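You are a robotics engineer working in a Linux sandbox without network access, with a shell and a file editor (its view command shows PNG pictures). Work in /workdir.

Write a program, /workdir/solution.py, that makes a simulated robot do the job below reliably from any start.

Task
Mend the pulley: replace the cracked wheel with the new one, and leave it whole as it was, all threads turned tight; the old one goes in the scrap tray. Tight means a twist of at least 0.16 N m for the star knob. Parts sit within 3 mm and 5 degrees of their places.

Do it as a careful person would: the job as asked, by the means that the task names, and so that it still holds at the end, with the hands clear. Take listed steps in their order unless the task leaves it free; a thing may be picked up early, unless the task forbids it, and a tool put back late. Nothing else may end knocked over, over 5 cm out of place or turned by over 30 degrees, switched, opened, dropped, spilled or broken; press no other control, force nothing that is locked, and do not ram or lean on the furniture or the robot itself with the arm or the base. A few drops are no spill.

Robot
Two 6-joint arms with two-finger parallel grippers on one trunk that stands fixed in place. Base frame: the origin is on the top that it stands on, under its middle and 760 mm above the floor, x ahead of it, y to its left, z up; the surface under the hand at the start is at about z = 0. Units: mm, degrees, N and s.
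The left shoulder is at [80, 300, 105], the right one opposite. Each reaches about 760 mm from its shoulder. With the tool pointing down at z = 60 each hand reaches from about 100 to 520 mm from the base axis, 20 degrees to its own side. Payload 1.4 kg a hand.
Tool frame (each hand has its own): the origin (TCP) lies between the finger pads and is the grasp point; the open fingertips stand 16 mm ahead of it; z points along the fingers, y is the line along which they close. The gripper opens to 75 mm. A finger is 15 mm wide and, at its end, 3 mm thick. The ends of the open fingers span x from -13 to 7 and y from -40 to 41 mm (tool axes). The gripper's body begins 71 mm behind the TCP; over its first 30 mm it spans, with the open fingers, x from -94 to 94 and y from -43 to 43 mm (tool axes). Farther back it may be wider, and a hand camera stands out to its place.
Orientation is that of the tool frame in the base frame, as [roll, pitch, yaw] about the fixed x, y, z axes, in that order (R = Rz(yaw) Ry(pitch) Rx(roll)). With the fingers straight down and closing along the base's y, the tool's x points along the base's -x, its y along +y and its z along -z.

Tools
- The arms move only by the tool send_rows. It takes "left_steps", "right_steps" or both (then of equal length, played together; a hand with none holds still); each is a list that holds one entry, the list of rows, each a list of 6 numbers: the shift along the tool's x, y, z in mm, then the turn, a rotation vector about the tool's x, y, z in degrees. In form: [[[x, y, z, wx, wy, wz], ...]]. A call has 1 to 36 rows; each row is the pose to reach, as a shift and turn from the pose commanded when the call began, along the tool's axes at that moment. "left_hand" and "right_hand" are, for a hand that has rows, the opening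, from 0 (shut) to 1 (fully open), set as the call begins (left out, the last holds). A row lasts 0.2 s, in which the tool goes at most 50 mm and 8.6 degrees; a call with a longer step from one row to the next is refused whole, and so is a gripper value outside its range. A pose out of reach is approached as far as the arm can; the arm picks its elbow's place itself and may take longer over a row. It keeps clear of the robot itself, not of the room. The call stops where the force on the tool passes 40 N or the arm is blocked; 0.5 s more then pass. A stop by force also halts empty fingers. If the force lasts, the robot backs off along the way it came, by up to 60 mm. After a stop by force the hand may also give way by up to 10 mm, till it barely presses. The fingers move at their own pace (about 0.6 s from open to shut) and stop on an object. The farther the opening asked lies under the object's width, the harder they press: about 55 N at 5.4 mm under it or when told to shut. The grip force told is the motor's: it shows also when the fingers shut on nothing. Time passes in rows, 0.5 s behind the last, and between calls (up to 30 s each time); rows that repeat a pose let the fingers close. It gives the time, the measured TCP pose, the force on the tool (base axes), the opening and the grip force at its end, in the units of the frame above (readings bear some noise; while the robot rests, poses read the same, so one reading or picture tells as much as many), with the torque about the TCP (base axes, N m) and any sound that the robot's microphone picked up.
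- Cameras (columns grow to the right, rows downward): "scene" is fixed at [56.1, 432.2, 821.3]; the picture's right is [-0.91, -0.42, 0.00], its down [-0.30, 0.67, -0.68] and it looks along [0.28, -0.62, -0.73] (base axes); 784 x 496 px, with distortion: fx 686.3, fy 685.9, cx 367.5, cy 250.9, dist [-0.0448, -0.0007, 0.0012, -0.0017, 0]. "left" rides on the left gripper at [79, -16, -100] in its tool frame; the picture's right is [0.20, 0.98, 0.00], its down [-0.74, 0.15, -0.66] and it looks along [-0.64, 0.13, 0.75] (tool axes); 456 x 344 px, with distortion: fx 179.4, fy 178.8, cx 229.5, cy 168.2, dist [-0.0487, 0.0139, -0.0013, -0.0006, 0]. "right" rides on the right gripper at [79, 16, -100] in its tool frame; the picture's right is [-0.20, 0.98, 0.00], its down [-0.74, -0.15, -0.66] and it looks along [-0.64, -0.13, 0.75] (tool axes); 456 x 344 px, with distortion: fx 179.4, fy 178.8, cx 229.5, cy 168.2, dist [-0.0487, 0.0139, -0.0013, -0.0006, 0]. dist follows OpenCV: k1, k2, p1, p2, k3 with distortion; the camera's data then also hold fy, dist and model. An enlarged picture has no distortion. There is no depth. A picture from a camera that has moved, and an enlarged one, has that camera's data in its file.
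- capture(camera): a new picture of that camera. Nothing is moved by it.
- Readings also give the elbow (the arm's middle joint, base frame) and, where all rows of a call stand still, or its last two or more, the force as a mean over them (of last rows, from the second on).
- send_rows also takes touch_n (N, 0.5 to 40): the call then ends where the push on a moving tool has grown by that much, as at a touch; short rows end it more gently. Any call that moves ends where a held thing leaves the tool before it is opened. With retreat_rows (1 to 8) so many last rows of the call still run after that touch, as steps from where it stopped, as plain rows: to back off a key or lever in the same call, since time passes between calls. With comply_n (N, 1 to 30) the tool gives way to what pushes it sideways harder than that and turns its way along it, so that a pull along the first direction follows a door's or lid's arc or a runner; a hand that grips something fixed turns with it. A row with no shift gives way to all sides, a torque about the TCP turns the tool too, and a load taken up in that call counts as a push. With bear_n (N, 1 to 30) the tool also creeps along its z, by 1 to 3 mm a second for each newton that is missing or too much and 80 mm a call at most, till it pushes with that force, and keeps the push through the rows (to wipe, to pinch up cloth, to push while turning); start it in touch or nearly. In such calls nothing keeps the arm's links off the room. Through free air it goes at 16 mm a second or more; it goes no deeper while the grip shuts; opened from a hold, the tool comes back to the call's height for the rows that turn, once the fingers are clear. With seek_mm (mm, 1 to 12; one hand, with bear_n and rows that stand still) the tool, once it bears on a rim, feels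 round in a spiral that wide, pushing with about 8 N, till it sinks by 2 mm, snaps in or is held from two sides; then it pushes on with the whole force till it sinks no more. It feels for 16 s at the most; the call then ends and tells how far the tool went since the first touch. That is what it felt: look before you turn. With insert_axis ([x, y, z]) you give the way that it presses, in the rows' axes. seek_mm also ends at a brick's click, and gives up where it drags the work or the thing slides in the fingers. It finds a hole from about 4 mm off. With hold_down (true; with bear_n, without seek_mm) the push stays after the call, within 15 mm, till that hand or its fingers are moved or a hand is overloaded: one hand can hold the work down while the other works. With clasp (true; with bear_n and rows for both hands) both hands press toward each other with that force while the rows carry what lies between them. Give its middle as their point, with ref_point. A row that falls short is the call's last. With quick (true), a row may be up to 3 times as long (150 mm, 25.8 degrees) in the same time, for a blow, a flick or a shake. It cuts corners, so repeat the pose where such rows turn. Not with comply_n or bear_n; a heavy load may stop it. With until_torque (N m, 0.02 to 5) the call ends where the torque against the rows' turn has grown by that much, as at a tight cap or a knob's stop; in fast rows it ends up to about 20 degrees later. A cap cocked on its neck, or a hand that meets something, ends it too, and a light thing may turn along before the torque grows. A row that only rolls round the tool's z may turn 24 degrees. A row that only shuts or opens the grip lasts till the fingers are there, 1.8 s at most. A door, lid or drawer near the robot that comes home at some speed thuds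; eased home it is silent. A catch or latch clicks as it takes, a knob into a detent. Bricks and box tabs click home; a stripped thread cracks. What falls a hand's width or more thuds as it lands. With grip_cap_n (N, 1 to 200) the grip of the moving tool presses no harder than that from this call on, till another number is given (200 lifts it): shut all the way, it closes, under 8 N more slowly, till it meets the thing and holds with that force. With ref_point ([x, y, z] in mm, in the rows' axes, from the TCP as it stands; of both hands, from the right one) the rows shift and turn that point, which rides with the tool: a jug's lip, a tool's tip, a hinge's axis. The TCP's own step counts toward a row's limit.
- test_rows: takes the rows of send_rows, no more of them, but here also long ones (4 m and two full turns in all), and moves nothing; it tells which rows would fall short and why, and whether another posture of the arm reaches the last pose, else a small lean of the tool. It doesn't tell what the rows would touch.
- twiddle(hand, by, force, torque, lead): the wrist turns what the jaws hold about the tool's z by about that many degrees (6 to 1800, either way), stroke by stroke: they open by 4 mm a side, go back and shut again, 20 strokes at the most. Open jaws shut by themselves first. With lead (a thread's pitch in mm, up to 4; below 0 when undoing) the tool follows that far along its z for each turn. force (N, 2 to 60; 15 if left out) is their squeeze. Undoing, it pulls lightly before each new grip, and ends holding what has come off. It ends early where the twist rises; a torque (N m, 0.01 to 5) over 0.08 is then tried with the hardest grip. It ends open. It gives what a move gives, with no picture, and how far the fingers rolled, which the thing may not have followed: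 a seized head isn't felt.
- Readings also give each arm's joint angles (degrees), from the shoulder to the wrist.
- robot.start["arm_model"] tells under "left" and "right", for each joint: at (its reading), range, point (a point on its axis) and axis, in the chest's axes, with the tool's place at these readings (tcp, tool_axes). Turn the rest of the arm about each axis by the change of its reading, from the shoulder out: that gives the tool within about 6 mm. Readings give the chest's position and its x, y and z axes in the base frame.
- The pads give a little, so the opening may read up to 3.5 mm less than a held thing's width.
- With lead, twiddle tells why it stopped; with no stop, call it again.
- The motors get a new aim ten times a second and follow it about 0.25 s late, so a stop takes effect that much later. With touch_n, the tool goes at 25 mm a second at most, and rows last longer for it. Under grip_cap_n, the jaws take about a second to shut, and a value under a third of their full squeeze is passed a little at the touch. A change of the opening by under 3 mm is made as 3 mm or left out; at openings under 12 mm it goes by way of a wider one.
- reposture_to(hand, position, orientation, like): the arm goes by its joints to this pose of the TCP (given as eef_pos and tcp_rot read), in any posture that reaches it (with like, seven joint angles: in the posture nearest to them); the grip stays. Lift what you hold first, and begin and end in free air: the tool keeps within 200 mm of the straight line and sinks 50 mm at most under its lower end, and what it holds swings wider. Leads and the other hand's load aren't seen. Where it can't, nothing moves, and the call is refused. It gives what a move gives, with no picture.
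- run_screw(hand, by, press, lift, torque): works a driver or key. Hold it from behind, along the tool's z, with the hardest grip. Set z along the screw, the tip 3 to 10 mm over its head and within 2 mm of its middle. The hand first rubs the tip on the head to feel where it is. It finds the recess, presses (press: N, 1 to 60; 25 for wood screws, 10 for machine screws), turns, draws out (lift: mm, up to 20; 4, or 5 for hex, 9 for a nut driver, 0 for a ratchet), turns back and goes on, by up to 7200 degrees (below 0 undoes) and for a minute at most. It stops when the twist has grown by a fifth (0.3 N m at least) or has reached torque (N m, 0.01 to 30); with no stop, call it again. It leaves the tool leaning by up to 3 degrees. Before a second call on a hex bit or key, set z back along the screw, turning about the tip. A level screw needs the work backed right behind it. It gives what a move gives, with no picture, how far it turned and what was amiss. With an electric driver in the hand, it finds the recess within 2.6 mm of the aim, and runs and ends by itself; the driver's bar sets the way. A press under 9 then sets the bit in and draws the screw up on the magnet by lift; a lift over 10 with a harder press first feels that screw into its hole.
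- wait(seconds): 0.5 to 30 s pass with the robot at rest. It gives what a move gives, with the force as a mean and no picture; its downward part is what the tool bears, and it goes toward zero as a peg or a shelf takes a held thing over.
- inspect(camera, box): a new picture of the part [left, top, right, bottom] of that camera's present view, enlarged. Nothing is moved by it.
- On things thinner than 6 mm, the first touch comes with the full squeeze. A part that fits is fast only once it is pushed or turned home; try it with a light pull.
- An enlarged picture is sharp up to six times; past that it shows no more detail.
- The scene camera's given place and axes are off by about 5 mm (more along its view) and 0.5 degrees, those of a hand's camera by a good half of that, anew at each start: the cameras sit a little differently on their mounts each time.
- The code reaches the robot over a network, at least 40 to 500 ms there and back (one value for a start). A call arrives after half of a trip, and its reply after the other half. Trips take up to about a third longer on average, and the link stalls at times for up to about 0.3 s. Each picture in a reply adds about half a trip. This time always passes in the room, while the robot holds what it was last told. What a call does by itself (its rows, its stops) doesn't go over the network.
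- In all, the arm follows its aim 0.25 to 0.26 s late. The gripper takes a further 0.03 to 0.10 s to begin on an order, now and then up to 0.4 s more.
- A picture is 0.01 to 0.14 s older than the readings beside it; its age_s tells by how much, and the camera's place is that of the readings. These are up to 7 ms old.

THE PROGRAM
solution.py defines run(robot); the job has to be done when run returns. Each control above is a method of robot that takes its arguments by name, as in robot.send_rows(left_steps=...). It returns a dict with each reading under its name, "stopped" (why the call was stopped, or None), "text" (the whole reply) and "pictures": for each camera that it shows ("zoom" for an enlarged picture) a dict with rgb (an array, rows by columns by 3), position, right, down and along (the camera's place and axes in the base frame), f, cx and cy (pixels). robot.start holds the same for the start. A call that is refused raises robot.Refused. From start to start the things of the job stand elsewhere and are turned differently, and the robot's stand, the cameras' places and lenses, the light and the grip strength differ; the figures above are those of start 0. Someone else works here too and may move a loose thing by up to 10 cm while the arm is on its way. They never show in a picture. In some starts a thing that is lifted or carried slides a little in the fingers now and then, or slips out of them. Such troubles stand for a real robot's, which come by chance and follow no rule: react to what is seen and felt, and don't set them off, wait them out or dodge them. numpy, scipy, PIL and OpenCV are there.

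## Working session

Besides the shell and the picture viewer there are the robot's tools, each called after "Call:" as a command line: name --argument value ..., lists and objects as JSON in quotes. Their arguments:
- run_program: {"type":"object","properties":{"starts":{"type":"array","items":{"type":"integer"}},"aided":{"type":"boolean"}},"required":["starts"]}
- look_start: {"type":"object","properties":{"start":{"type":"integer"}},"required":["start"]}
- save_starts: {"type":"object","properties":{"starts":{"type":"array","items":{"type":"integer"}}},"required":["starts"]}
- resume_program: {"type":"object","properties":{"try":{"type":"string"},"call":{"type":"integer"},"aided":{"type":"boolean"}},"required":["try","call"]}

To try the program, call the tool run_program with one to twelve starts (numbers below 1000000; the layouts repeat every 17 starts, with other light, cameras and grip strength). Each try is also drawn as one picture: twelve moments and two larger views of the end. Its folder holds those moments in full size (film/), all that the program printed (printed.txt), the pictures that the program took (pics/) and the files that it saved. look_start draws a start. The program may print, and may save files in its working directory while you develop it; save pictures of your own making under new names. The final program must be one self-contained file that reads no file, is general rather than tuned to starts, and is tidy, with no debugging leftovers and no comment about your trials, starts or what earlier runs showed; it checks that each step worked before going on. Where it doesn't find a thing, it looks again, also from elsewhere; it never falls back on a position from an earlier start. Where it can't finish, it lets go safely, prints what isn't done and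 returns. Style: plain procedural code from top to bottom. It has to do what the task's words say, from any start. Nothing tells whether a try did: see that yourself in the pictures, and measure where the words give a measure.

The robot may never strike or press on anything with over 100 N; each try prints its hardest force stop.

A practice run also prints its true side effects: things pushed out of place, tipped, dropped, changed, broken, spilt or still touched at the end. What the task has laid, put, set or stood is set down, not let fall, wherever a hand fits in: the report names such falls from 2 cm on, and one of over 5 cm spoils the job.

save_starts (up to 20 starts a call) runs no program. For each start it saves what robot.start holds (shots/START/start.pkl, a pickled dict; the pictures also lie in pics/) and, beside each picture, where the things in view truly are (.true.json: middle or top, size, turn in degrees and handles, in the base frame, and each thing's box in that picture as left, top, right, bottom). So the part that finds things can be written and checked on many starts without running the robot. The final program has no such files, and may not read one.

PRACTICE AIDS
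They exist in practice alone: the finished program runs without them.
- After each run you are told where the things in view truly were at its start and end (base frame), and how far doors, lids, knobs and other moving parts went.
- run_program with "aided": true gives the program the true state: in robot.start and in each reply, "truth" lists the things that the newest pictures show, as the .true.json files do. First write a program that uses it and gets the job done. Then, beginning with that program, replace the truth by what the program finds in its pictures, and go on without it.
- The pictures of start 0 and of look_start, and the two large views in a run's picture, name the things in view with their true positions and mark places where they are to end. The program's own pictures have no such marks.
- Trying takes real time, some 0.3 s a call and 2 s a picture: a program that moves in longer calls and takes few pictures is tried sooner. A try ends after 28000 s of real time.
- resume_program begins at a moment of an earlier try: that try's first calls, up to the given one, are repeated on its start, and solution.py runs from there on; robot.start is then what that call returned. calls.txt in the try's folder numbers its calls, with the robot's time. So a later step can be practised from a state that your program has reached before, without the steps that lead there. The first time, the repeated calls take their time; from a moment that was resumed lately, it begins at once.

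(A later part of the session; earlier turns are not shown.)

```bash
cd /workdir; wc -l src/*.py; cat src/j_hand.py
```

```text
   85 src/a_geo.py
   61 src/b_shapes.py
   48 src/c_parts.py
  172 src/d_fit.py
  205 src/e_arm.py
  123 src/f_see.py
   80 src/g_way.py
  251 src/h_find.py
  282 src/j_hand.py
   85 src/k_knob.py
  105 src/y_job.py
 1497 total


# ---------------------------------------------------------------- handling

SQUEEZE = 30    # N


def gripping(name, T, yaw, lean):
    """Tool pose with the fingers round a part at that pose, turned and leaning as seen from the part."""
    return T @ tool_at([0, 0, THING[name]['hold']], yaw, lean) @ level([0, 0, THING[name]['depth']] - TIP)


def placing(name, p, yaw):
    """Tool pose, turned to that yaw, that holds the part in the hand upright with its underside at a point."""
    relative = inv(HELD[name][1])
    return level(p, yaw - heading(relative)) @ relative


def spun(T, centre, angle):
    return nudged(T, np.r_[0, 0, 0, 0, 0, angle], centre)


def lengthwise(hand, T):
    """Yaw with which a hand can close across something long that lies at that pose."""
    return yaw_of(T) + 180 * (abs(wrap(yaw_of(T) - bearing(hand, T[:3, 3]))) > 100)


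def yaw_at_axle(hand, name):
    return lengthwise(hand, PLACE['block']) if name == 'cover' else bearing(hand, on_axle(0))


def push(hand):
    """Upward force on the hand."""
    return NOW[hand + '_ft_force'][2]


def close_in(hand, T, point=TIP):
    """Come down on a pose, taking out on the way what the soft joints leave. Ends early at a touch; returns how far
    over the pose the hand is."""
    spare, free = 4, []
    while spare:
        error, aim, before = change(tool_pose(hand), T, point), aimed(hand), tool_pose(hand)[2, 3]
        if error[2] > -1.2 and norm(error[:2]) < 0.7:
            break
        down = np.clip(min(-2.5, 0.5 * error[2]), error[2], 0) if error[2] < 0 else 0
        step = np.r_[0.7 * error[:2], down, 0.7 * error[3:] * (np.abs(error[3:]) > 0.45)]
        free.append(push(hand))
        if move(hand, nudged(aim, step, apply(aim, point)), mm=5) or push(hand) > max(0, np.median(free)) + 7:
            move(hand, raised(aimed(hand), 3))
            break
        spare -= before - tool_pose(hand)[2, 3] < 1
    take_up_sag(hand)
    return -change(tool_pose(hand), T, point)[2]


def lower(hand, distance):
    """Lower the hand till it bears on something, which should be after that distance. Returns by how much it
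    stopped short of there."""
    goal, free = tool_pose(hand)[2, 3] - distance, [max(0, push(hand))]
    while (left := tool_pose(hand)[2, 3] - goal) > -15:
        step = np.clip(min(left - 4, distance - left - 3), 2, 7)
        stopped = move(hand, raised(aimed(hand), -step), mm=3)
        left, force = tool_pose(hand)[2, 3] - goal, push(hand) - np.median(free[-3:])
        if stopped or force > (5 if left < 3 else 11):
            break
        if force < 2.5:
            free.append(push(hand))
    return left


def draw_up(hand, distance, limit=13):
    """Lift the hand; goes back down and returns False if what it holds will not come."""
    start, gone = aimed(hand), 0
    while gone < distance:
        gone = min(distance, gone + np.clip(gone - 4, 2, 15))
        if move(hand, raised(start, gone), mm=4) or push(hand) < -limit:
            move(hand, start, mm=4)
            return False
    return True


def clasp(hand, name, force=SQUEEZE):
    """Shut the fingers on a part."""
    if abs(grip(hand, 0, force) - THING[name]['width'] + 1) > 5:
        grip(hand, THING[name]['width'] + ROOM)
        lose('block' if name in SEATED else name, 'is not under the fingers')


def release(hand, name, record, value):
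    """Open the fingers and lift them clear."""
    note(name, record, value)
    grip(hand, THING[name]['width'] + ROOM)
    travel(hand, aimed(hand))


def cheapest(hand, options):
    """Of (cost, pose) pairs the best one, with a cost added where the arm hardly gets to the pose or over it."""
    best = np.inf, None
    for cost, G in sorted(options, key=lambda option: option[0]):
        if cost >= best[0]:
            break
        cost += 3 * max(0, 5 - slack(hand, G, raised(G, 35)))
        best = (cost, G) if cost < best[0] else best
    return best


def grasp(hand, name):
    """The cost and pose of a hand's best grasp on a part: best is one that can also hold it over the axle."""
    part, T = THING[name], where(name)
    points, cloud, options = hand_points(hand, part['width'] + ROOM), obstacles(name), []
    floor = min(6, edge_points(name, T)[:, 2].min() + 0.5)
    for lean in range(-part['leans'], part['leans'] + 1, 5):
        over = gripping(name, level(on_axle(AXLE_TOP + 22)), yaw_at_axle(hand, name), lean)
        awkward = abs(lean - 20) / 10 + np.clip(6 - slack(hand, over), 0, 6) + max(0, abs(lean) - 145)
        for yaw in range(0, 360, 180 if name == 'cover' else 15):
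            G = gripping(name, T, yaw, lean)
            G = raised(G, max(0, floor - apply(G, TIP)[2] + 7 * abs(G[2, 0])))
            if G[2, 2] < -0.55 and apply(G, BODY)[:, 2].min() > 10:
                turned = wrap(heading(G) - bearing(hand, G[:3, 3]))
                options.append((awkward + 10 * crowding(apply(G, points), cloud, 10) + 15 * abs(G[2, 1])
                                + abs(turned) / 60, G))
    return cheapest(hand, options)


def reach_for(hand, name, G):
    """Bring the open fingers round a part, at a pose that a look from just above it puts right."""
    travel(hand, G, THING[name]['width'] + ROOM)
    before = where(name)
    confirm(hand, 'block' if name in SEATED else name)
    shift = change(before, where(name), [0, 0, THING[name]['hold']]) * [1, 1, 1, 0, 0, name == 'cover']
    if norm(shift) > 20:
        raise Mishap(f'the {name} has moved')
    if close_in(hand, nudged(G, shift, apply(G, TIP))) > 9:
        lose('block' if name in SEATED else name, 'is not under the fingers')


def take(hand, name):
    """Take a part up, with the other hand where it lies too badly for this one."""
    cost, G = grasp(hand, name)
    if cost > 30 and (other := grasp(OTHER[hand], name))[0] < cost - 15:
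        hand, (cost, G) = OTHER[hand], other
    if G is None:
        raise RuntimeError(f'the {name} lies where no hand can take it')
    if norm(tool_pose(OTHER[hand])[:2, 3] - G[:2, 3]) < 260:
        retire(OTHER[hand])
    reach_for(hand, name, G)
    clasp(hand, name)
    T = where(name)
    note(name, HELD, (hand, inv(tool_pose(hand)) @ T))
    if not draw_up(hand, max(12, (AXLE_TOP + 8 - T[2, 3]) * (norm((T[:3, 3] - on_axle(0))[:2]) < 14))):
        release(hand, name, PLACE, T)
        lose(name, 'does not come up')


def see_in_hand(hand, name):
    """Bring a held part's place between the fingers up to date; returns the picture that shows it."""
    guess = where(name)
    pic = picture(hand, middle_of(name, guess), THING[name]['radius'] + 18)
    T = measure(pic, name, guess, [5, 5, 5, 6, 6, 30])
    if T is None:
        return None
    HELD[name] = hand, inv(tool_pose(hand)) @ T
    return pic


def resting_pose(hand, name, tray):
    """Tool pose that sets the held part down, as upright as the hand can, on a free place in a tray; with no tray,
    on the table between the arms."""
    points, cloud, options = hand_points(hand, THING[name]['width'] + ROOM), obstacles(), []
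    upright = placing(name, np.zeros(3), 0)
    for most in range(48, 19, -2):
        G = upright @ pose(turn([0, lean_of(upright) - np.clip(lean_of(upright), -most, most), 0]), np.zeros(3))
        T = G @ HELD[name][1]
        G = level(-np.r_[middle_of(name, T)[:2], edge_points(name, T)[:, 2].min()]) @ G
        if apply(G, BODY)[:, 2].min() > 13:
            break
    if tray is None:
        spots = [np.array([x, y, 0.0]) for x in range(120, 351, 38) for y in range(-90, 91, 30)]
    elif tray == 'scrap tray':
        spots = [apply(PLACE[tray], [0, 0, 4])]
    else:
        spots = [apply(PLACE[tray], [u, v, 4]) for u in range(-60, 61, 20) for v in range(-20, 121, 20)]
        if name == 'cover':
            rails = PLACE[tray] @ level([0, -100, 14])
            U = level(rails[:3, 3], lengthwise(hand, rails)) @ G
            options.append((crowding(apply(U, points), obstacles(tray), 6) - 1, U))
    for p in spots:
        for turned in (0, -40, 40, -85, 85):
            U = level(p, bearing(hand, p) + turned) @ G
            options.append((crowding(apply(U, points), cloud, 25) + abs(turned) / 200 + norm(p - on_axle(0)) / 500, U))
    return cheapest(hand, options)[1]


def set_down(hand, name, tray):
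    G = resting_pose(hand, name, tray)
    travel(hand, raised(G, 20))
    if tray:
        before = PLACE[tray]
        confirm(hand, tray)
        shift = change(before, PLACE[tray], apply(inv(before), G[:3, 3]))
        if norm(shift) > 20:
            raise Mishap(f'the {tray} has moved')
        G = level(shift[:3]) @ G
    see_in_hand(hand, name)
    if lower(hand, 9 + close_in(hand, raised(G, 9))) > 12:
        raise Mishap(f'something is in the way of the {name}')
    move(hand, raised(aimed(hand), 1))
    release(hand, name, PLACE, where(name))
    if tilt_of(PLACE[name]) > 10:
        lose(name, 'is not upright yet')
    confirm(hand, name)


def watch(hand, name):
    """Measure a held part and the block against each other, with both hands' cameras."""
    B = measure(picture(hand, on_axle(75), 85), 'block', PLACE['block'], [10, 10, 10, 2, 2, 4])
    if B is None:
        lose('block', 'is not where it was')
    PLACE['block'] = B
    pics = [see_in_hand(hand, name)]
    if pics[0] is None:
        check_hold(hand)
        raise Mishap(f'the {name} cannot be made out in the hand')
    side = picture(OTHER[hand], on_axle(75), 85)
    seen = measure(side, 'block', B, [10, 10, 10, 2, 2, 4])
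    if seen is not None:
        pics.append(seen_from(side, B @ inv(seen) @ camera_pose(side)))
    T, share = refine(pics, THING[name]['form'], where(name), where(name), [5, 5, 5, 6, 6, 0.1],
                      [0, 0, THING[name]['middle']], in_the_way(name), (5, 3, 2, 2))
    if share > 0.55:
        HELD[name] = hand, inv(tool_pose(hand)) @ T
    return inv(PLACE['block']) @ where(name)


def over_axle(name, height):
    """Pose of the hand that puts its part square over the axle, with its underside at that height."""
    relative = inv(PLACE['block']) @ where(name)
    relative = pose(turn(np.degrees(np.cross(relative[:3, 2], [0, 0, 1]))), [0, 0, 0]) @ relative
    yaw = 180 * round(yaw_of(relative) / 180) if name == 'cover' else yaw_of(relative)
    return PLACE['block'] @ level([0, 0, height], yaw) @ inv(HELD[name][1])


def thread_on(hand, name, seat):
    """Line a held part up over the axle's tip and lower it to its seat."""
    relative = watch(hand, name)
    for _ in range(4):
        close_in(hand, over_axle(name, AXLE_TOP + 2), HELD[name][1][:3, 3])
        relative = watch(hand, name)
        if norm(relative[:2, 3]) < 1 and tilt_of(relative) < 1.5:
            break
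    short = lower(hand, relative[2, 3] - seat)
    for _ in range(4):
        if short < 3 or short > AXLE_TOP - 3 - seat:
            break
        start = raised(aimed(hand), 1.5)
        move(hand, spun(start, on_axle(0), 3), spun(start, on_axle(0), -3), start, degrees=2)
        short = lower(hand, where(name)[2, 3] - on_axle(seat)[2])
    if abs(short) > 4:
        move(hand, raised(aimed(hand), AXLE_TOP + 10 - seat - short), mm=4)
        raise Mishap(f'the {name} does not go on the axle')


def can_mount(hand, name):
    G = placing(name, on_axle(AXLE_TOP + 14), yaw_at_axle(hand, name))
    return -5 < lean_of(G) < 45 and slack(hand, G) > 0


def mount(hand, name):
    way = bearing(OTHER[hand], on_axle(0))
    station(OTHER[hand], tool_at(on_axle(0) + turn([0, 0, way]) @ [-150, 0, 190], way, 40))
    travel(hand, placing(name, on_axle(AXLE_TOP + 14), yaw_at_axle(hand, name)))
    if name == 'knob':
        thread_on(hand, name, THREAD_TOP)
        note(name, SEATED, THREAD_TOP)
        retire(OTHER[hand])
        twist(hand, wrap(bearing(hand, on_axle(0)) - 40 - heading(aimed(hand))))
        release(hand, name, SEATED, SEATED[name])
    else:
        thread_on(hand, name, THING[name]['seat'])
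        move(hand, raised(aimed(hand), 1))
        release(hand, name, SEATED, THING[name]['seat'])
    note_height(name, height_on_axle(hand, name))
```

```bash
cd /workdir; cat src/g_way.py src/y_job.py
```

```text
# ---------------------------------------------------------------- finding the way

FINGER = [(-6, 0, 16), (8, 0, 16), (-6, 4, 16), (8, 4, 16), (-12, 9, 0), (8, 9, 0), (-25, 16, -30), (8, 16, -30)]
BODY = ([(x, y, -71) for x in (-94, -47, 0, 47, 94) for y in (-43, 0, 43)]
        + [(x, y, -53) for x in (-70, -30, 10) for y in (-65, 0, 65)] + [(110, y, -85) for y in (-40, 0, 40)])
ROOM = 22       # mm by which the open fingers are wider than a part


def hand_points(hand, gap):
    """Points on the outside of a hand and of what it holds, in the tool frame."""
    return np.vstack([BODY, *[[(x, side * (gap / 2 + y), z) for x, y, z in FINGER] for side in (-1, 1)],
                      *[edge_points(name, HELD[name][1])[::6] for name in held_by(hand)]])


def obstacles(*ignored):
    """Points on all that stands about."""
    names = [name for name in (*PLACE, *(SEATED if 'block' in PLACE else ())) if name not in ignored]
    return np.vstack([np.zeros((1, 3))] + [edge_points(name, where(name)) for name in names])


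def crowding(points, cloud, margin):
    """How much the points come within a margin of the obstacles, which reach down to the table."""
    d = points[:, None] - cloud
    d[..., 2] = d[..., 2].clip(0)
    return np.square((1 - norm(d, axis=2).min(1) / margin).clip(0)).sum()


def headroom(points, cloud):
    """How far points have to rise to pass well over all that is near them."""
    d = cloud - points[:, None]
    ground = 95 if LOST else 4
    return max(0, 20 + d[..., 2][norm(d[..., :2], axis=2) < 30].max(initial=ground - points[:, 2].min()))


def take_up_sag(hand):
    """Count the place where the soft arm has come to rest as the one it was sent to."""
    ARM[hand]['command'] = pose(ARM[hand]['command'][:3, :3], read_pose(hand)[:3, 3])


def way_to(hand, T):
    """Poses from the hand's to T: on a straight line where the joints allow it, else with the joints turning evenly."""
    way = [aimed(hand)] + between(aimed(hand), T, 20, 7)
    start, end = solve(hand, way[0]), solve(hand, T)
    if start is None or end is None or (slack(hand, *way) > 0 and abs(end[5] - start[5]) < 150):
        return way
    return [forward(hand, q) for q in np.linspace(start, end, int(np.abs(end - start).max() / 4) + 2)]


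def travel(hand, T, gap=None):
    """Go to a pose, or to over it where something stands there, passing over all that is in the way."""
    points, cloud = hand_points(hand, gap or NOW[hand + '_finger_gap']), obstacles()
    way = way_to(hand, T)
    least = np.array([U[2, 3] + headroom(apply(U, points), cloud) for U in way])
    heights = maximum_filter1d(least, 3)
    heights = np.minimum(np.maximum.accumulate(heights), np.maximum.accumulate(heights[::-1])[::-1])
    poses = [raised(U, z - U[2, 3]) for U, z in zip(way + [T], np.r_[heights, least[-1]])]
    if move(hand, *poses, degrees=8, gap=gap):
        move(hand, raised(aimed(hand), 20))
        raise Mishap(f'the {hand} hand was stopped on its way')
    take_up_sag(hand)


def lookout(hand, point, turned=0):
    """A pose from which the hand's camera has a point and its surroundings in view, if asked from one side."""
    way = bearing(hand, point)
    distance = np.clip(norm((point - foot(hand))[:2]), 215, 440)
    return tool_at(foot(hand) + turn([0, 0, way]) @ ([distance, 0, 170] - turn([0, 0, turned]) @ [90, 0, 0]),
                   way + turned, 20)


def station(hand, T):
    """Bring a hand to a pose unless it is about there; an empty one opens wide."""
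    if norm(change(aimed(hand), T)) > 15:
        travel(hand, T, None if held_by(hand) else 75)


def retire(hand):
    station(hand, lookout(hand, foot(hand) + [290, 0, 0]))


# ---------------------------------------------------------------- the job

def arrived(name, goal):
    if goal == 'block':
        return name in SEATED and (name == 'knob' or SEATED[name] == THING[name]['seat'])
    if name not in PLACE or tilt_of(PLACE[name]) > 10:
        return False
    inside = [40, 40] if goal == 'scrap tray' else [90, 140]
    return (np.abs(apply(inv(PLACE[goal]), PLACE[name][:3, 3]))[:2] < inside).all()


def bring(hand, name, goal):
    """Bring a part to the block's axle or to a tray. One that has fallen badly is first set down where this hand can
    take it well."""
    if not arrived(name, goal):
        if name == 'knob' and name in SEATED:
            retire(OTHER[hand])
            unscrew(hand)
        elif name not in HELD:
            take(hand, name)
        if not held_by(hand):
            set_down(OTHER[hand], name, None)
            retire(OTHER[hand])
        elif goal == 'block' and can_mount(hand, name):
            mount(hand, name)
        else:
            set_down(hand, name, 'parts tray' if goal == 'block' else goal)
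    return arrived(name, goal)


def look_round():
    """Find the new wheel and the trays, beginning in front of the arms."""
    for name, y in (('new wheel', 240), ('parts tray', 240), ('scrap tray', -240)):
        if name not in PLACE:
            note(name, LOST, np.array([350.0, y, 0]))
            find(name)
    return True


def check_scrap():
    """See that the old wheel still lies in the scrap tray."""
    if 'old wheel' not in HELD:
        look_over('right', PLACE['scrap tray'][:3, 3])
        confirm('right', 'scrap tray')
        confirm('right', 'old wheel')
    return bring('right', 'old wheel', 'scrap tray')


def persist(step, *arguments):
    """Do a step till it has worked, looking for what is lost before each attempt."""
    for _ in range(14):
        try:
            for name in sorted(LOST, key=lambda name: name != 'block'):
                find(name)
            if step(*arguments):
                return
        except Mishap as mishap:
            print(f'Trying again: {mishap}.')
    raise RuntimeError('too many attempts have failed')


def stand_back():
    """Set down what is still held, and take both hands away."""
    for hand in ARM:
        try:
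            for name in held_by(hand):
                lower(hand, where(name)[2, 3])
                release(hand, name, PLACE, where(name))
            if NOW[hand + '_grasp_force'] > 5:
                grip(hand, 65)
            retire(hand)
        except (Mishap, NOW['robot'].Refused) as trouble:
            print(f'The {hand} hand could not be taken away: {trouble}.')


STEPS = [('measure the arms at the block', survey),
         ('find the new wheel and the trays', look_round),
         ('take the knob off', bring, 'left', 'knob', 'parts tray'),
         ('take the cover off', bring, 'left', 'cover', 'parts tray'),
         ('take the spacer off', bring, 'left', 'spacer', 'parts tray'),
         ('put the old wheel in the scrap tray', bring, 'right', 'old wheel', 'scrap tray'),
         ('fit the new wheel', bring, 'left', 'new wheel', 'block'),
         ('fit the spacer', bring, 'left', 'spacer', 'block'),
         ('fit the cover', bring, 'left', 'cover', 'block'),
         ('set the knob on', bring, 'left', 'knob', 'block'),
         ('turn the knob tight', screw_down, 'left'),
         ('check the scrap tray', check_scrap)]


def run(robot):
    set_up(robot)
    SEATED.update({name: THING[name]['seat'] for name in ('old wheel', 'spacer', 'cover', 'knob')})
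    guesses = likely(CAMERA['scene'], 'block', np.array([280.0, 0, 0]), 200)
    LOST['block'] = guesses[0][:3, 3] * [1, 1, 0] if guesses else SPOTS[0]
    steps = list(STEPS)
    try:
        while steps:
            persist(*steps[0][1:])
            steps.pop(0)
        print('The pulley is mended.')
    except (RuntimeError, robot.Refused) as trouble:
        print(f'Stopped: {trouble}. Not done: {"; ".join(step[0] for step in steps)}.')
    stand_back()
```

```bash
cd /workdir; cat src/h_find.py src/f_see.py
```

```text
# ---------------------------------------------------------------- searching

SPOTS = [np.array([x, y, 0.0]) for x, y in
         [(330, 0), (330, 240), (330, -240), (170, 0), (170, 200), (170, -200), (460, 0), (460, 240), (460, -240)]]
# views of the block for the calibration: turn from the arm's own direction, lean, distance and height
VIEWS = [(0, 20, 90, 180), (-50, 25, 60, 160), (-80, 10, 30, 150), (-30, 0, 60, 150), (30, 30, 20, 160),
         (60, 0, 50, 150), (80, 15, 30, 150), (0, 12, 10, 150)]
LOOSE = [20, 20, 20, 20, 20, 20]
BRIGHT = ('knob', 'spacer', 'new wheel')        # parts that their colour gives away


def within_reach(point):
    return 0 < point[0] < 530 and abs(point[1]) < 420


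def nearest_hand(point):
    return min(ARM, key=lambda hand: norm(point - foot(hand)) + 200 * len(held_by(hand)))


def look_over(hand, point, turned=0):
    retire(OTHER[hand])
    station(hand, lookout(hand, np.clip(point, [100, -290, 0], [480, 360, 0]), turned))


def ray_through(pic, uv):
    return pic['along'] + ((uv[0] - pic['cx']) * pic['right'] + (uv[1] - pic['cy']) * pic['down']) / pic['f']


def at_height(pic, ray, height):
    return pic['position'] + ray * (height - pic['position'][2]) / min(ray[2], -0.05)


def centred(name, R, middle):
    """Pose of a thing that is turned like that, with its middle at a point."""
    return pose(R, middle - R[:, 2] * THING[name]['middle'])


def centroid(hull):
    moments = cv2.moments(hull)
    return np.array([moments['m10'], moments['m01']]) / moments['m00']


def overlap(a, b):
    common = max(0, cv2.intersectConvexConvex(a, b)[0])
    return common / (cv2.contourArea(a) + cv2.contourArea(b) - common)


def silhouette(pic, name, T):
    return cv2.convexHull(project(pic, edge_points(name, T)).astype(np.float32))


def patches(pic, name, point):
    """Convex outlines of the patches that have a part's colour and about its size, the nearest to a point first."""
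    mask = cv2.morphologyEx(paint_mask(pic, name).astype(np.uint8), cv2.MORPH_OPEN, np.ones((3, 3)))
    found = []
    for contour in cv2.findContours(mask, cv2.RETR_EXTERNAL, cv2.CHAIN_APPROX_SIMPLE)[0]:
        hull = cv2.convexHull(contour).astype(np.float32)
        behind = at_height(pic, ray_through(pic, centroid(hull)), 45)
        radius = THING[name]['radius'] * pic['f'] / ((behind - pic['position']) @ pic['along'])
        if 0.3 < cv2.contourArea(hull) / radius ** 2 < 12:
            found.append((norm(behind - point), hull))
    return [hull for _, hull in sorted(found, key=lambda r: r[0])]


def attitudes(name, step):
    """Rotations that point a part's axis every way."""
    spins = range(0, 60, 15) if name == 'knob' else [0]
    return [turn([0, 0, a]) @ turn([0, b, 0]) @ turn([0, 0, c]) for b in range(0, 181 if name == 'knob' else 91, step)
            for a in np.arange(0, 360, step / max(0.01, np.sin(np.radians(b)))) for c in spins]


def shaped_like(pic, name, hull):
    """Poses that give a part about that outline, each with its axis pointing another way."""
    middle, depth, ranked, poses = centroid(hull), 250, [], []
    ray = ray_through(pic, middle)
    for R in attitudes(name, 10):
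        own = silhouette(pic, name, centred(name, R, pic['position'] + depth * ray))
        scale = np.sqrt(cv2.contourArea(own) / cv2.contourArea(hull))
        T = centred(name, R, pic['position'] + depth * ((scale + 1) * ray - ray_through(pic, centroid(own))))
        ranked.append((overlap(silhouette(pic, name, T), hull), T))
    for _, T in sorted(ranked, key=lambda r: -r[0]):
        if len(poses) < 20 and all(T[:3, 2] @ U[:3, 2] < 0.96 for U in poses):
            poses.append(T)
    return poses


def tumbled(pic, name, guess):
    """Poses that a part in line with a guess may have, at any height and however it lies."""
    part, ray, poses = THING[name], middle_of(name, guess) - pic['position'], []
    ray /= norm(ray)
    if name in BRIGHT:
        poses = [T for hull in patches(pic, name, middle_of(name, guess))[:2] for T in shaped_like(pic, name, hull)]
        rotations = attitudes(name, 360)
    elif name == 'cover':
        across = np.cross(ray, guess[:3, 0])
        rotations = [turn(ray * a) @ turn(across * b / norm(across)) @ guess[:3, :3] @ turn([c, 0, 0])
                     for a in (-4, 0, 4) for b in range(-48, 49, 12) for c in range(-60, 61, 30)]
    else:
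        rotations = attitudes(name, 15)
    rotations = [R for R in rotations if abs(R[:, 2] @ ray) > 0.3] or rotations
    for height in range(10, 111, 20):
        poses += slide(pic, part['form'], [centred(name, R, at_height(pic, ray, height)) for R in rotations],
                       [0, 0, part['middle']], 12 + 0.3 * part['radius'], ())
    return poses


def likeness(pic, name, T):
    """How well a picture shows what marks a part out (0 to 1): its colour's outline, or else its bores."""
    if name in BRIGHT:
        own = silhouette(pic, name, T)
        return max([0] + [overlap(own, hull) for hull in patches(pic, name, T[:3, 3])])
    form = THING[name]['form']
    bores = dict(form, rods=[], edges=[edge for edge in form['edges'] if np.ptp(edge[:, 0]) < 20])
    facing = abs(T[:3, 2] @ (T[:3, 3] - pic['position'])) > 0.3 * norm(T[:3, 3] - pic['position'])
    return refine([pic], bores, T, T, [0.3] * 6, [0, 0, 0], in_the_way(name), (2,))[1] * facing * painted(pic, name, T)


def best_of(pic, name, poses):
    """How well a picture bears out each of the poses that a part may have (0 to 1), the best first."""
    form, others, ranked = THING[name]['form'], in_the_way(name), []
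    for T in poses:
        T, share = refine([pic], form, T, T, LOOSE, [0, 0, THING[name]['middle']], others)
        if name != 'knob' and T[2, 2] < 0:
            T = centred(name, T[:3, :3] @ turn([180, 0, 0]), middle_of(name, T))
        uv, lowest = project(pic, edge_points(name, T)), edge_points(name, T)[:, 2].min()
        if within_reach(T[:3, 3]) and -20 < lowest < 110:
            inside = ((uv > 0) & (uv < pic['rgb'].shape[1::-1])).all(1).mean()
            shown = inside * len(outline(pic, form, T, others)) / (len(outline(pic, form, T)) + 1)
            ranked.append((share * min(1, 0.3 + shown) * min(1, 1.15 + lowest / 25) * likeness(pic, name, T), T))
    return sorted(ranked, key=lambda r: -r[0])


def likely(pic, name, centre, span):
    """Poses at which a picture may show the block or a tray within span of a point, the best first."""
    thing = THING[name]
    found = [match(pic, name, guess, [20, 20, 8, 4, 4, 30], 8)
             for guess in scan(pic, thing['form'], thing['top'], thing['period'], centre, span)]
    return [T for T, share in sorted(found, key=lambda r: -r[1]) if share > 0.45]


def leads(pic, name, centre):
    """Rough poses at which a picture may show a part round a point."""
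    part, poses = THING[name], []
    if name in BRIGHT:
        points = [at_height(pic, ray_through(pic, centroid(hull)), 45) for hull in patches(pic, name, centre)]
        return [centred(name, np.eye(3), point) for point in points if within_reach(point)][:5]
    guesses = [T for height in (4, 16, 45, 72, 90)
               for T in scan(pic, part['form'], part['top'], part['period'], centre + [0, 0, height], 130)]
    for merit, T in best_of(pic, name, guesses):
        if merit > 0.1 and all(norm(change(U, T)[:3]) > 20 for U in poses):
            poses.append(T)
    return poses[:3]


def alike(name, A, B):
    parallel = A[:3, 2] @ B[:3, 2]
    return norm(middle_of(name, A) - middle_of(name, B)) < 16 and (parallel if name == 'knob' else abs(parallel)) > 0.94


def examine(hand, name, guess):
    """Pose of a part that the hand's camera has in line with a guess, once two views agree on it, or None."""
    seen, side = [], np.copysign(45, guess[1, 3])
    for turned in (None, side, 0):
        if turned is not None:
            look_over(hand, middle_of(name, guess), turned)
        pic = picture(hand, middle_of(name, guess), 1.2 * THING[name]['radius'] + 25)
        merit, T = (best_of(pic, name, [guess] + tumbled(pic, name, guess)) + [(0, guess)])[0]
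        if merit < 0.3 and not seen:
            return None
        if merit > 0.5:
            if any(alike(name, T, U) for U in seen):
                return T
            seen.append(T)
        if merit > 0.3:
            guess = T
    return None


def note_part(hand, name, T):
    """Take down where a part has come to lie, which may be on the axle."""
    relative, seat = inv(PLACE['block']) @ T, THING[name]['seat']
    highest = THREAD_TOP if name == 'knob' else seat
    if tilt_of(relative) < 8 and norm(relative[:2, 3]) < 12 and seat - 8 < relative[2, 3] < highest + 8:
        note(name, PLACE, T)
        confirm(hand, 'block')
        note(name, SEATED, np.clip(relative[2, 3], seat, highest))
        seen = sight(hand, name, ON_AXLE, 5)
        if seen is not None and (name != 'cover' or abs(wrap(yaw_of(inv(PLACE['block']) @ seen), 180)) < 3):
            return note_height(name, (inv(PLACE['block']) @ seen)[2, 3])
    return note(name, PLACE, T)


def spot_part(hand, name, spot):
    """Look for a part round a point; returns whether it is found."""
    for guess in leads(picture(hand, spot + [0, 0, 20], 140 + THING[name]['radius']), name, spot):
        look_over(hand, spot)
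        T = examine(hand, name, guess)
        if T is not None:
            note_part(hand, name, T)
            return True
    return False


def spot_fixture(hand, name, spot):
    """Look for the block or a tray round a point; returns whether it is found."""
    radius = THING[name]['radius']
    for guess in likely(picture(hand, spot + [0, 0, 20], 140 + radius), name, spot, 130)[:3]:
        look_over(hand, guess[:3, 3])
        T, share = match(picture(hand, middle_of(name, guess), 1.1 * radius + 20), name, guess, [20, 20, 8, 3, 3, 30], 20)
        if share > 0.65:
            note(name, PLACE, T)
            return True
    return False


def find(name):
    """Look for a thing, first where it was last, with either hand, then all over the table."""
    start = LOST[name]
    views = [(nearest_hand(spot), spot) for spot in [start] + sorted(SPOTS, key=lambda spot: norm(spot - start))]
    for hand, spot in [views[0], (OTHER[views[0][0]], start), *views[1:]]:
        look_over(hand, spot)
        if (spot_part if 'seat' in THING[name] else spot_fixture)(hand, name, spot):
            return
    raise RuntimeError(f'the {name} is nowhere to be seen')


def survey():
    """Look at the block from many sides, to learn how far the arms truly are from their readings."""
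    views = []
    for hand in ARM:
        retire(OTHER[hand])
        way, seen = bearing(hand, on_axle(0)), []
        for turned, lean, back, height in VIEWS:
            T = tool_at(on_axle(0) * [1, 1, 0] + turn([0, 0, way + turned]) @ [-back, 0, height], way + turned, lean)
            poses = [level(turn([0, 0, way]) @ [-pull, 0, 0]) @ T for pull in range(0, 200, 15)]
            travel(hand, next((T for T in poses if slack(hand, T) > 4), lookout(hand, on_axle(0))))
            pic = picture(hand, on_axle(35), 95)
            B = measure(pic, 'block', PLACE['block'], [10, 10, 10, 4, 4, 4], 40)
            if B is not None:
                PLACE['block'] = B
                seen.append((pic, B))
        if len(seen) < 6:
            lose('block', 'is not where it was')
        views += seen
    B = calibrate(views, PLACE['block'])
    if B is None:
        lose('block', 'did not stand still')
    PLACE['block'] = B
    return True


# ---------------------------------------------------------------- keeping track of the things

PLACE = {}      # thing that stands free -> its pose
SEATED = {}     # part on the axle -> its height there
HELD = {}       # part in a hand -> (hand, its pose in the tool frame)
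LOST = {}       # thing that has to be looked for -> the point where to begin
ON_AXLE = [0.3, 0.3, 4, 0.3, 0.3, 60]       # how freely a part on the axle can shift and turn


def where(name):
    if name in HELD:
        return tool_pose(HELD[name][0]) @ HELD[name][1]
    if name in SEATED:
        return PLACE['block'] @ level([0, 0, SEATED[name]])
    return PLACE[name]


def on_axle(height):
    return apply(PLACE['block'], [0, 0, height])


def note(name, record, value):
    for other in (PLACE, SEATED, HELD, LOST):
        other.pop(name, None)
    record[name] = value


def note_height(name, height):
    seat = THING[name]['seat']
    note(name, SEATED, seat if abs(height - seat) < 3 and name != 'knob' else height)


def lose(name, why):
    note(name, LOST, where(name)[:3, 3] * [1, 1, 0])
    raise Mishap(f'the {name} {why}')


def held_by(hand):
    return [name for name, (holder, _) in HELD.items() if holder == hand]


def check_hold(hand):
    for name in held_by(hand):
        if NOW[hand + '_finger_gap'] < THING[name]['width'] - 10:
            pause(2)
            lose(name, 'slipped out of the fingers')


def middle_of(name, T):
    return apply(T, [0, 0, THING[name]['middle']])


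def edge_points(name, T):
    return apply(T, np.vstack(THING[name]['form']['edges'])[:, :3])


def form_of(name):
    if name != 'block':
        return THING[name]['form']
    return shape(BLOCK, *[lifted(bulk(KNOB) if part == 'knob' else THING[part]['form'], z) for part, z in SEATED.items()])


def in_the_way(name):
    """Shapes and poses of all that may hide a thing."""
    others = [other for other in (*PLACE, *HELD) if other != name and not (other == 'block' and name in SEATED)]
    return ([(form_of(other), where(other)) for other in others]
            + [(fingers(NOW[hand + '_finger_gap']), tool_pose(hand)) for hand in ARM])


def paint_mask(pic, name):
    hue, saturation, _ = cv2.split(cv2.cvtColor(smooth(pic), cv2.COLOR_RGB2HSV))
    wanted, spread, least, most = PAINT[THING[name]['paint'][0]]
    return (np.abs(wrap(hue - wanted)) <= spread) & (least <= saturation) & (saturation <= most)


def painted(pic, name, T):
    """Whether the picture has a thing's colour where the thing would show it."""
    if 'paint' not in THING[name]:
        return True
    _, radius, height = THING[name]['paint']
    ring = outline(pic, shape(rim(circle(radius), height)), T, in_the_way(name))
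    u, v = project(pic, apply(T, ring[:, :3])).astype(int).T
    return paint_mask(pic, name)[v, u].sum() > 0.3 * len(ring)


def match(pic, name, guess, sigma, span):
    """Best pose of a thing near a guess, and how well the picture bears it out (0 to 1)."""
    sigma = np.r_[sigma[:5], sigma[5] if THING[name]['period'] else sigma[4]]
    turns = {60: range(-30, 30, 10), 0: [0]}.get(THING[name]['period'], [-5, 0, 5])
    T, share = fit(pic, form_of(name), guess, sigma, [0, 0, THING[name]['middle']], span, turns, in_the_way(name))
    return T, share * painted(pic, name, T) * ('tray' not in name or abs(T[2, 3]) < 14)


def measure(pic, name, guess, sigma, span=10):
    """Pose of a thing that a picture shows near a guess, or None."""
    T, share = match(pic, name, guess, sigma, span)
    return T if share > 0.55 else None


def sight(hand, name, sigma=(20, 20, 4, 1.5, 1.5, 60), span=15):
    """Pose of a thing in a new picture of the place where it should be, or None."""
    guess = where(name)
    pic = picture(hand, middle_of(name, guess), 1.1 * THING[name]['radius'] + span)
    return measure(pic, name, guess, sigma, span)


def confirm(hand, name):
    """Look whether a thing is still in its place, and bring that up to date."""
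    T = sight(hand, name)
    if T is None:
        lose(name, 'is not where it was')
    PLACE[name] = T


def height_on_axle(hand, name):
    """Height at which a part that should be on the axle is seen there."""
    confirm(hand, 'block')
    T = sight(hand, name, ON_AXLE, 5)
    if T is None:
        lose(name, 'is not on the axle')
    return (inv(PLACE['block']) @ T)[2, 3]
```

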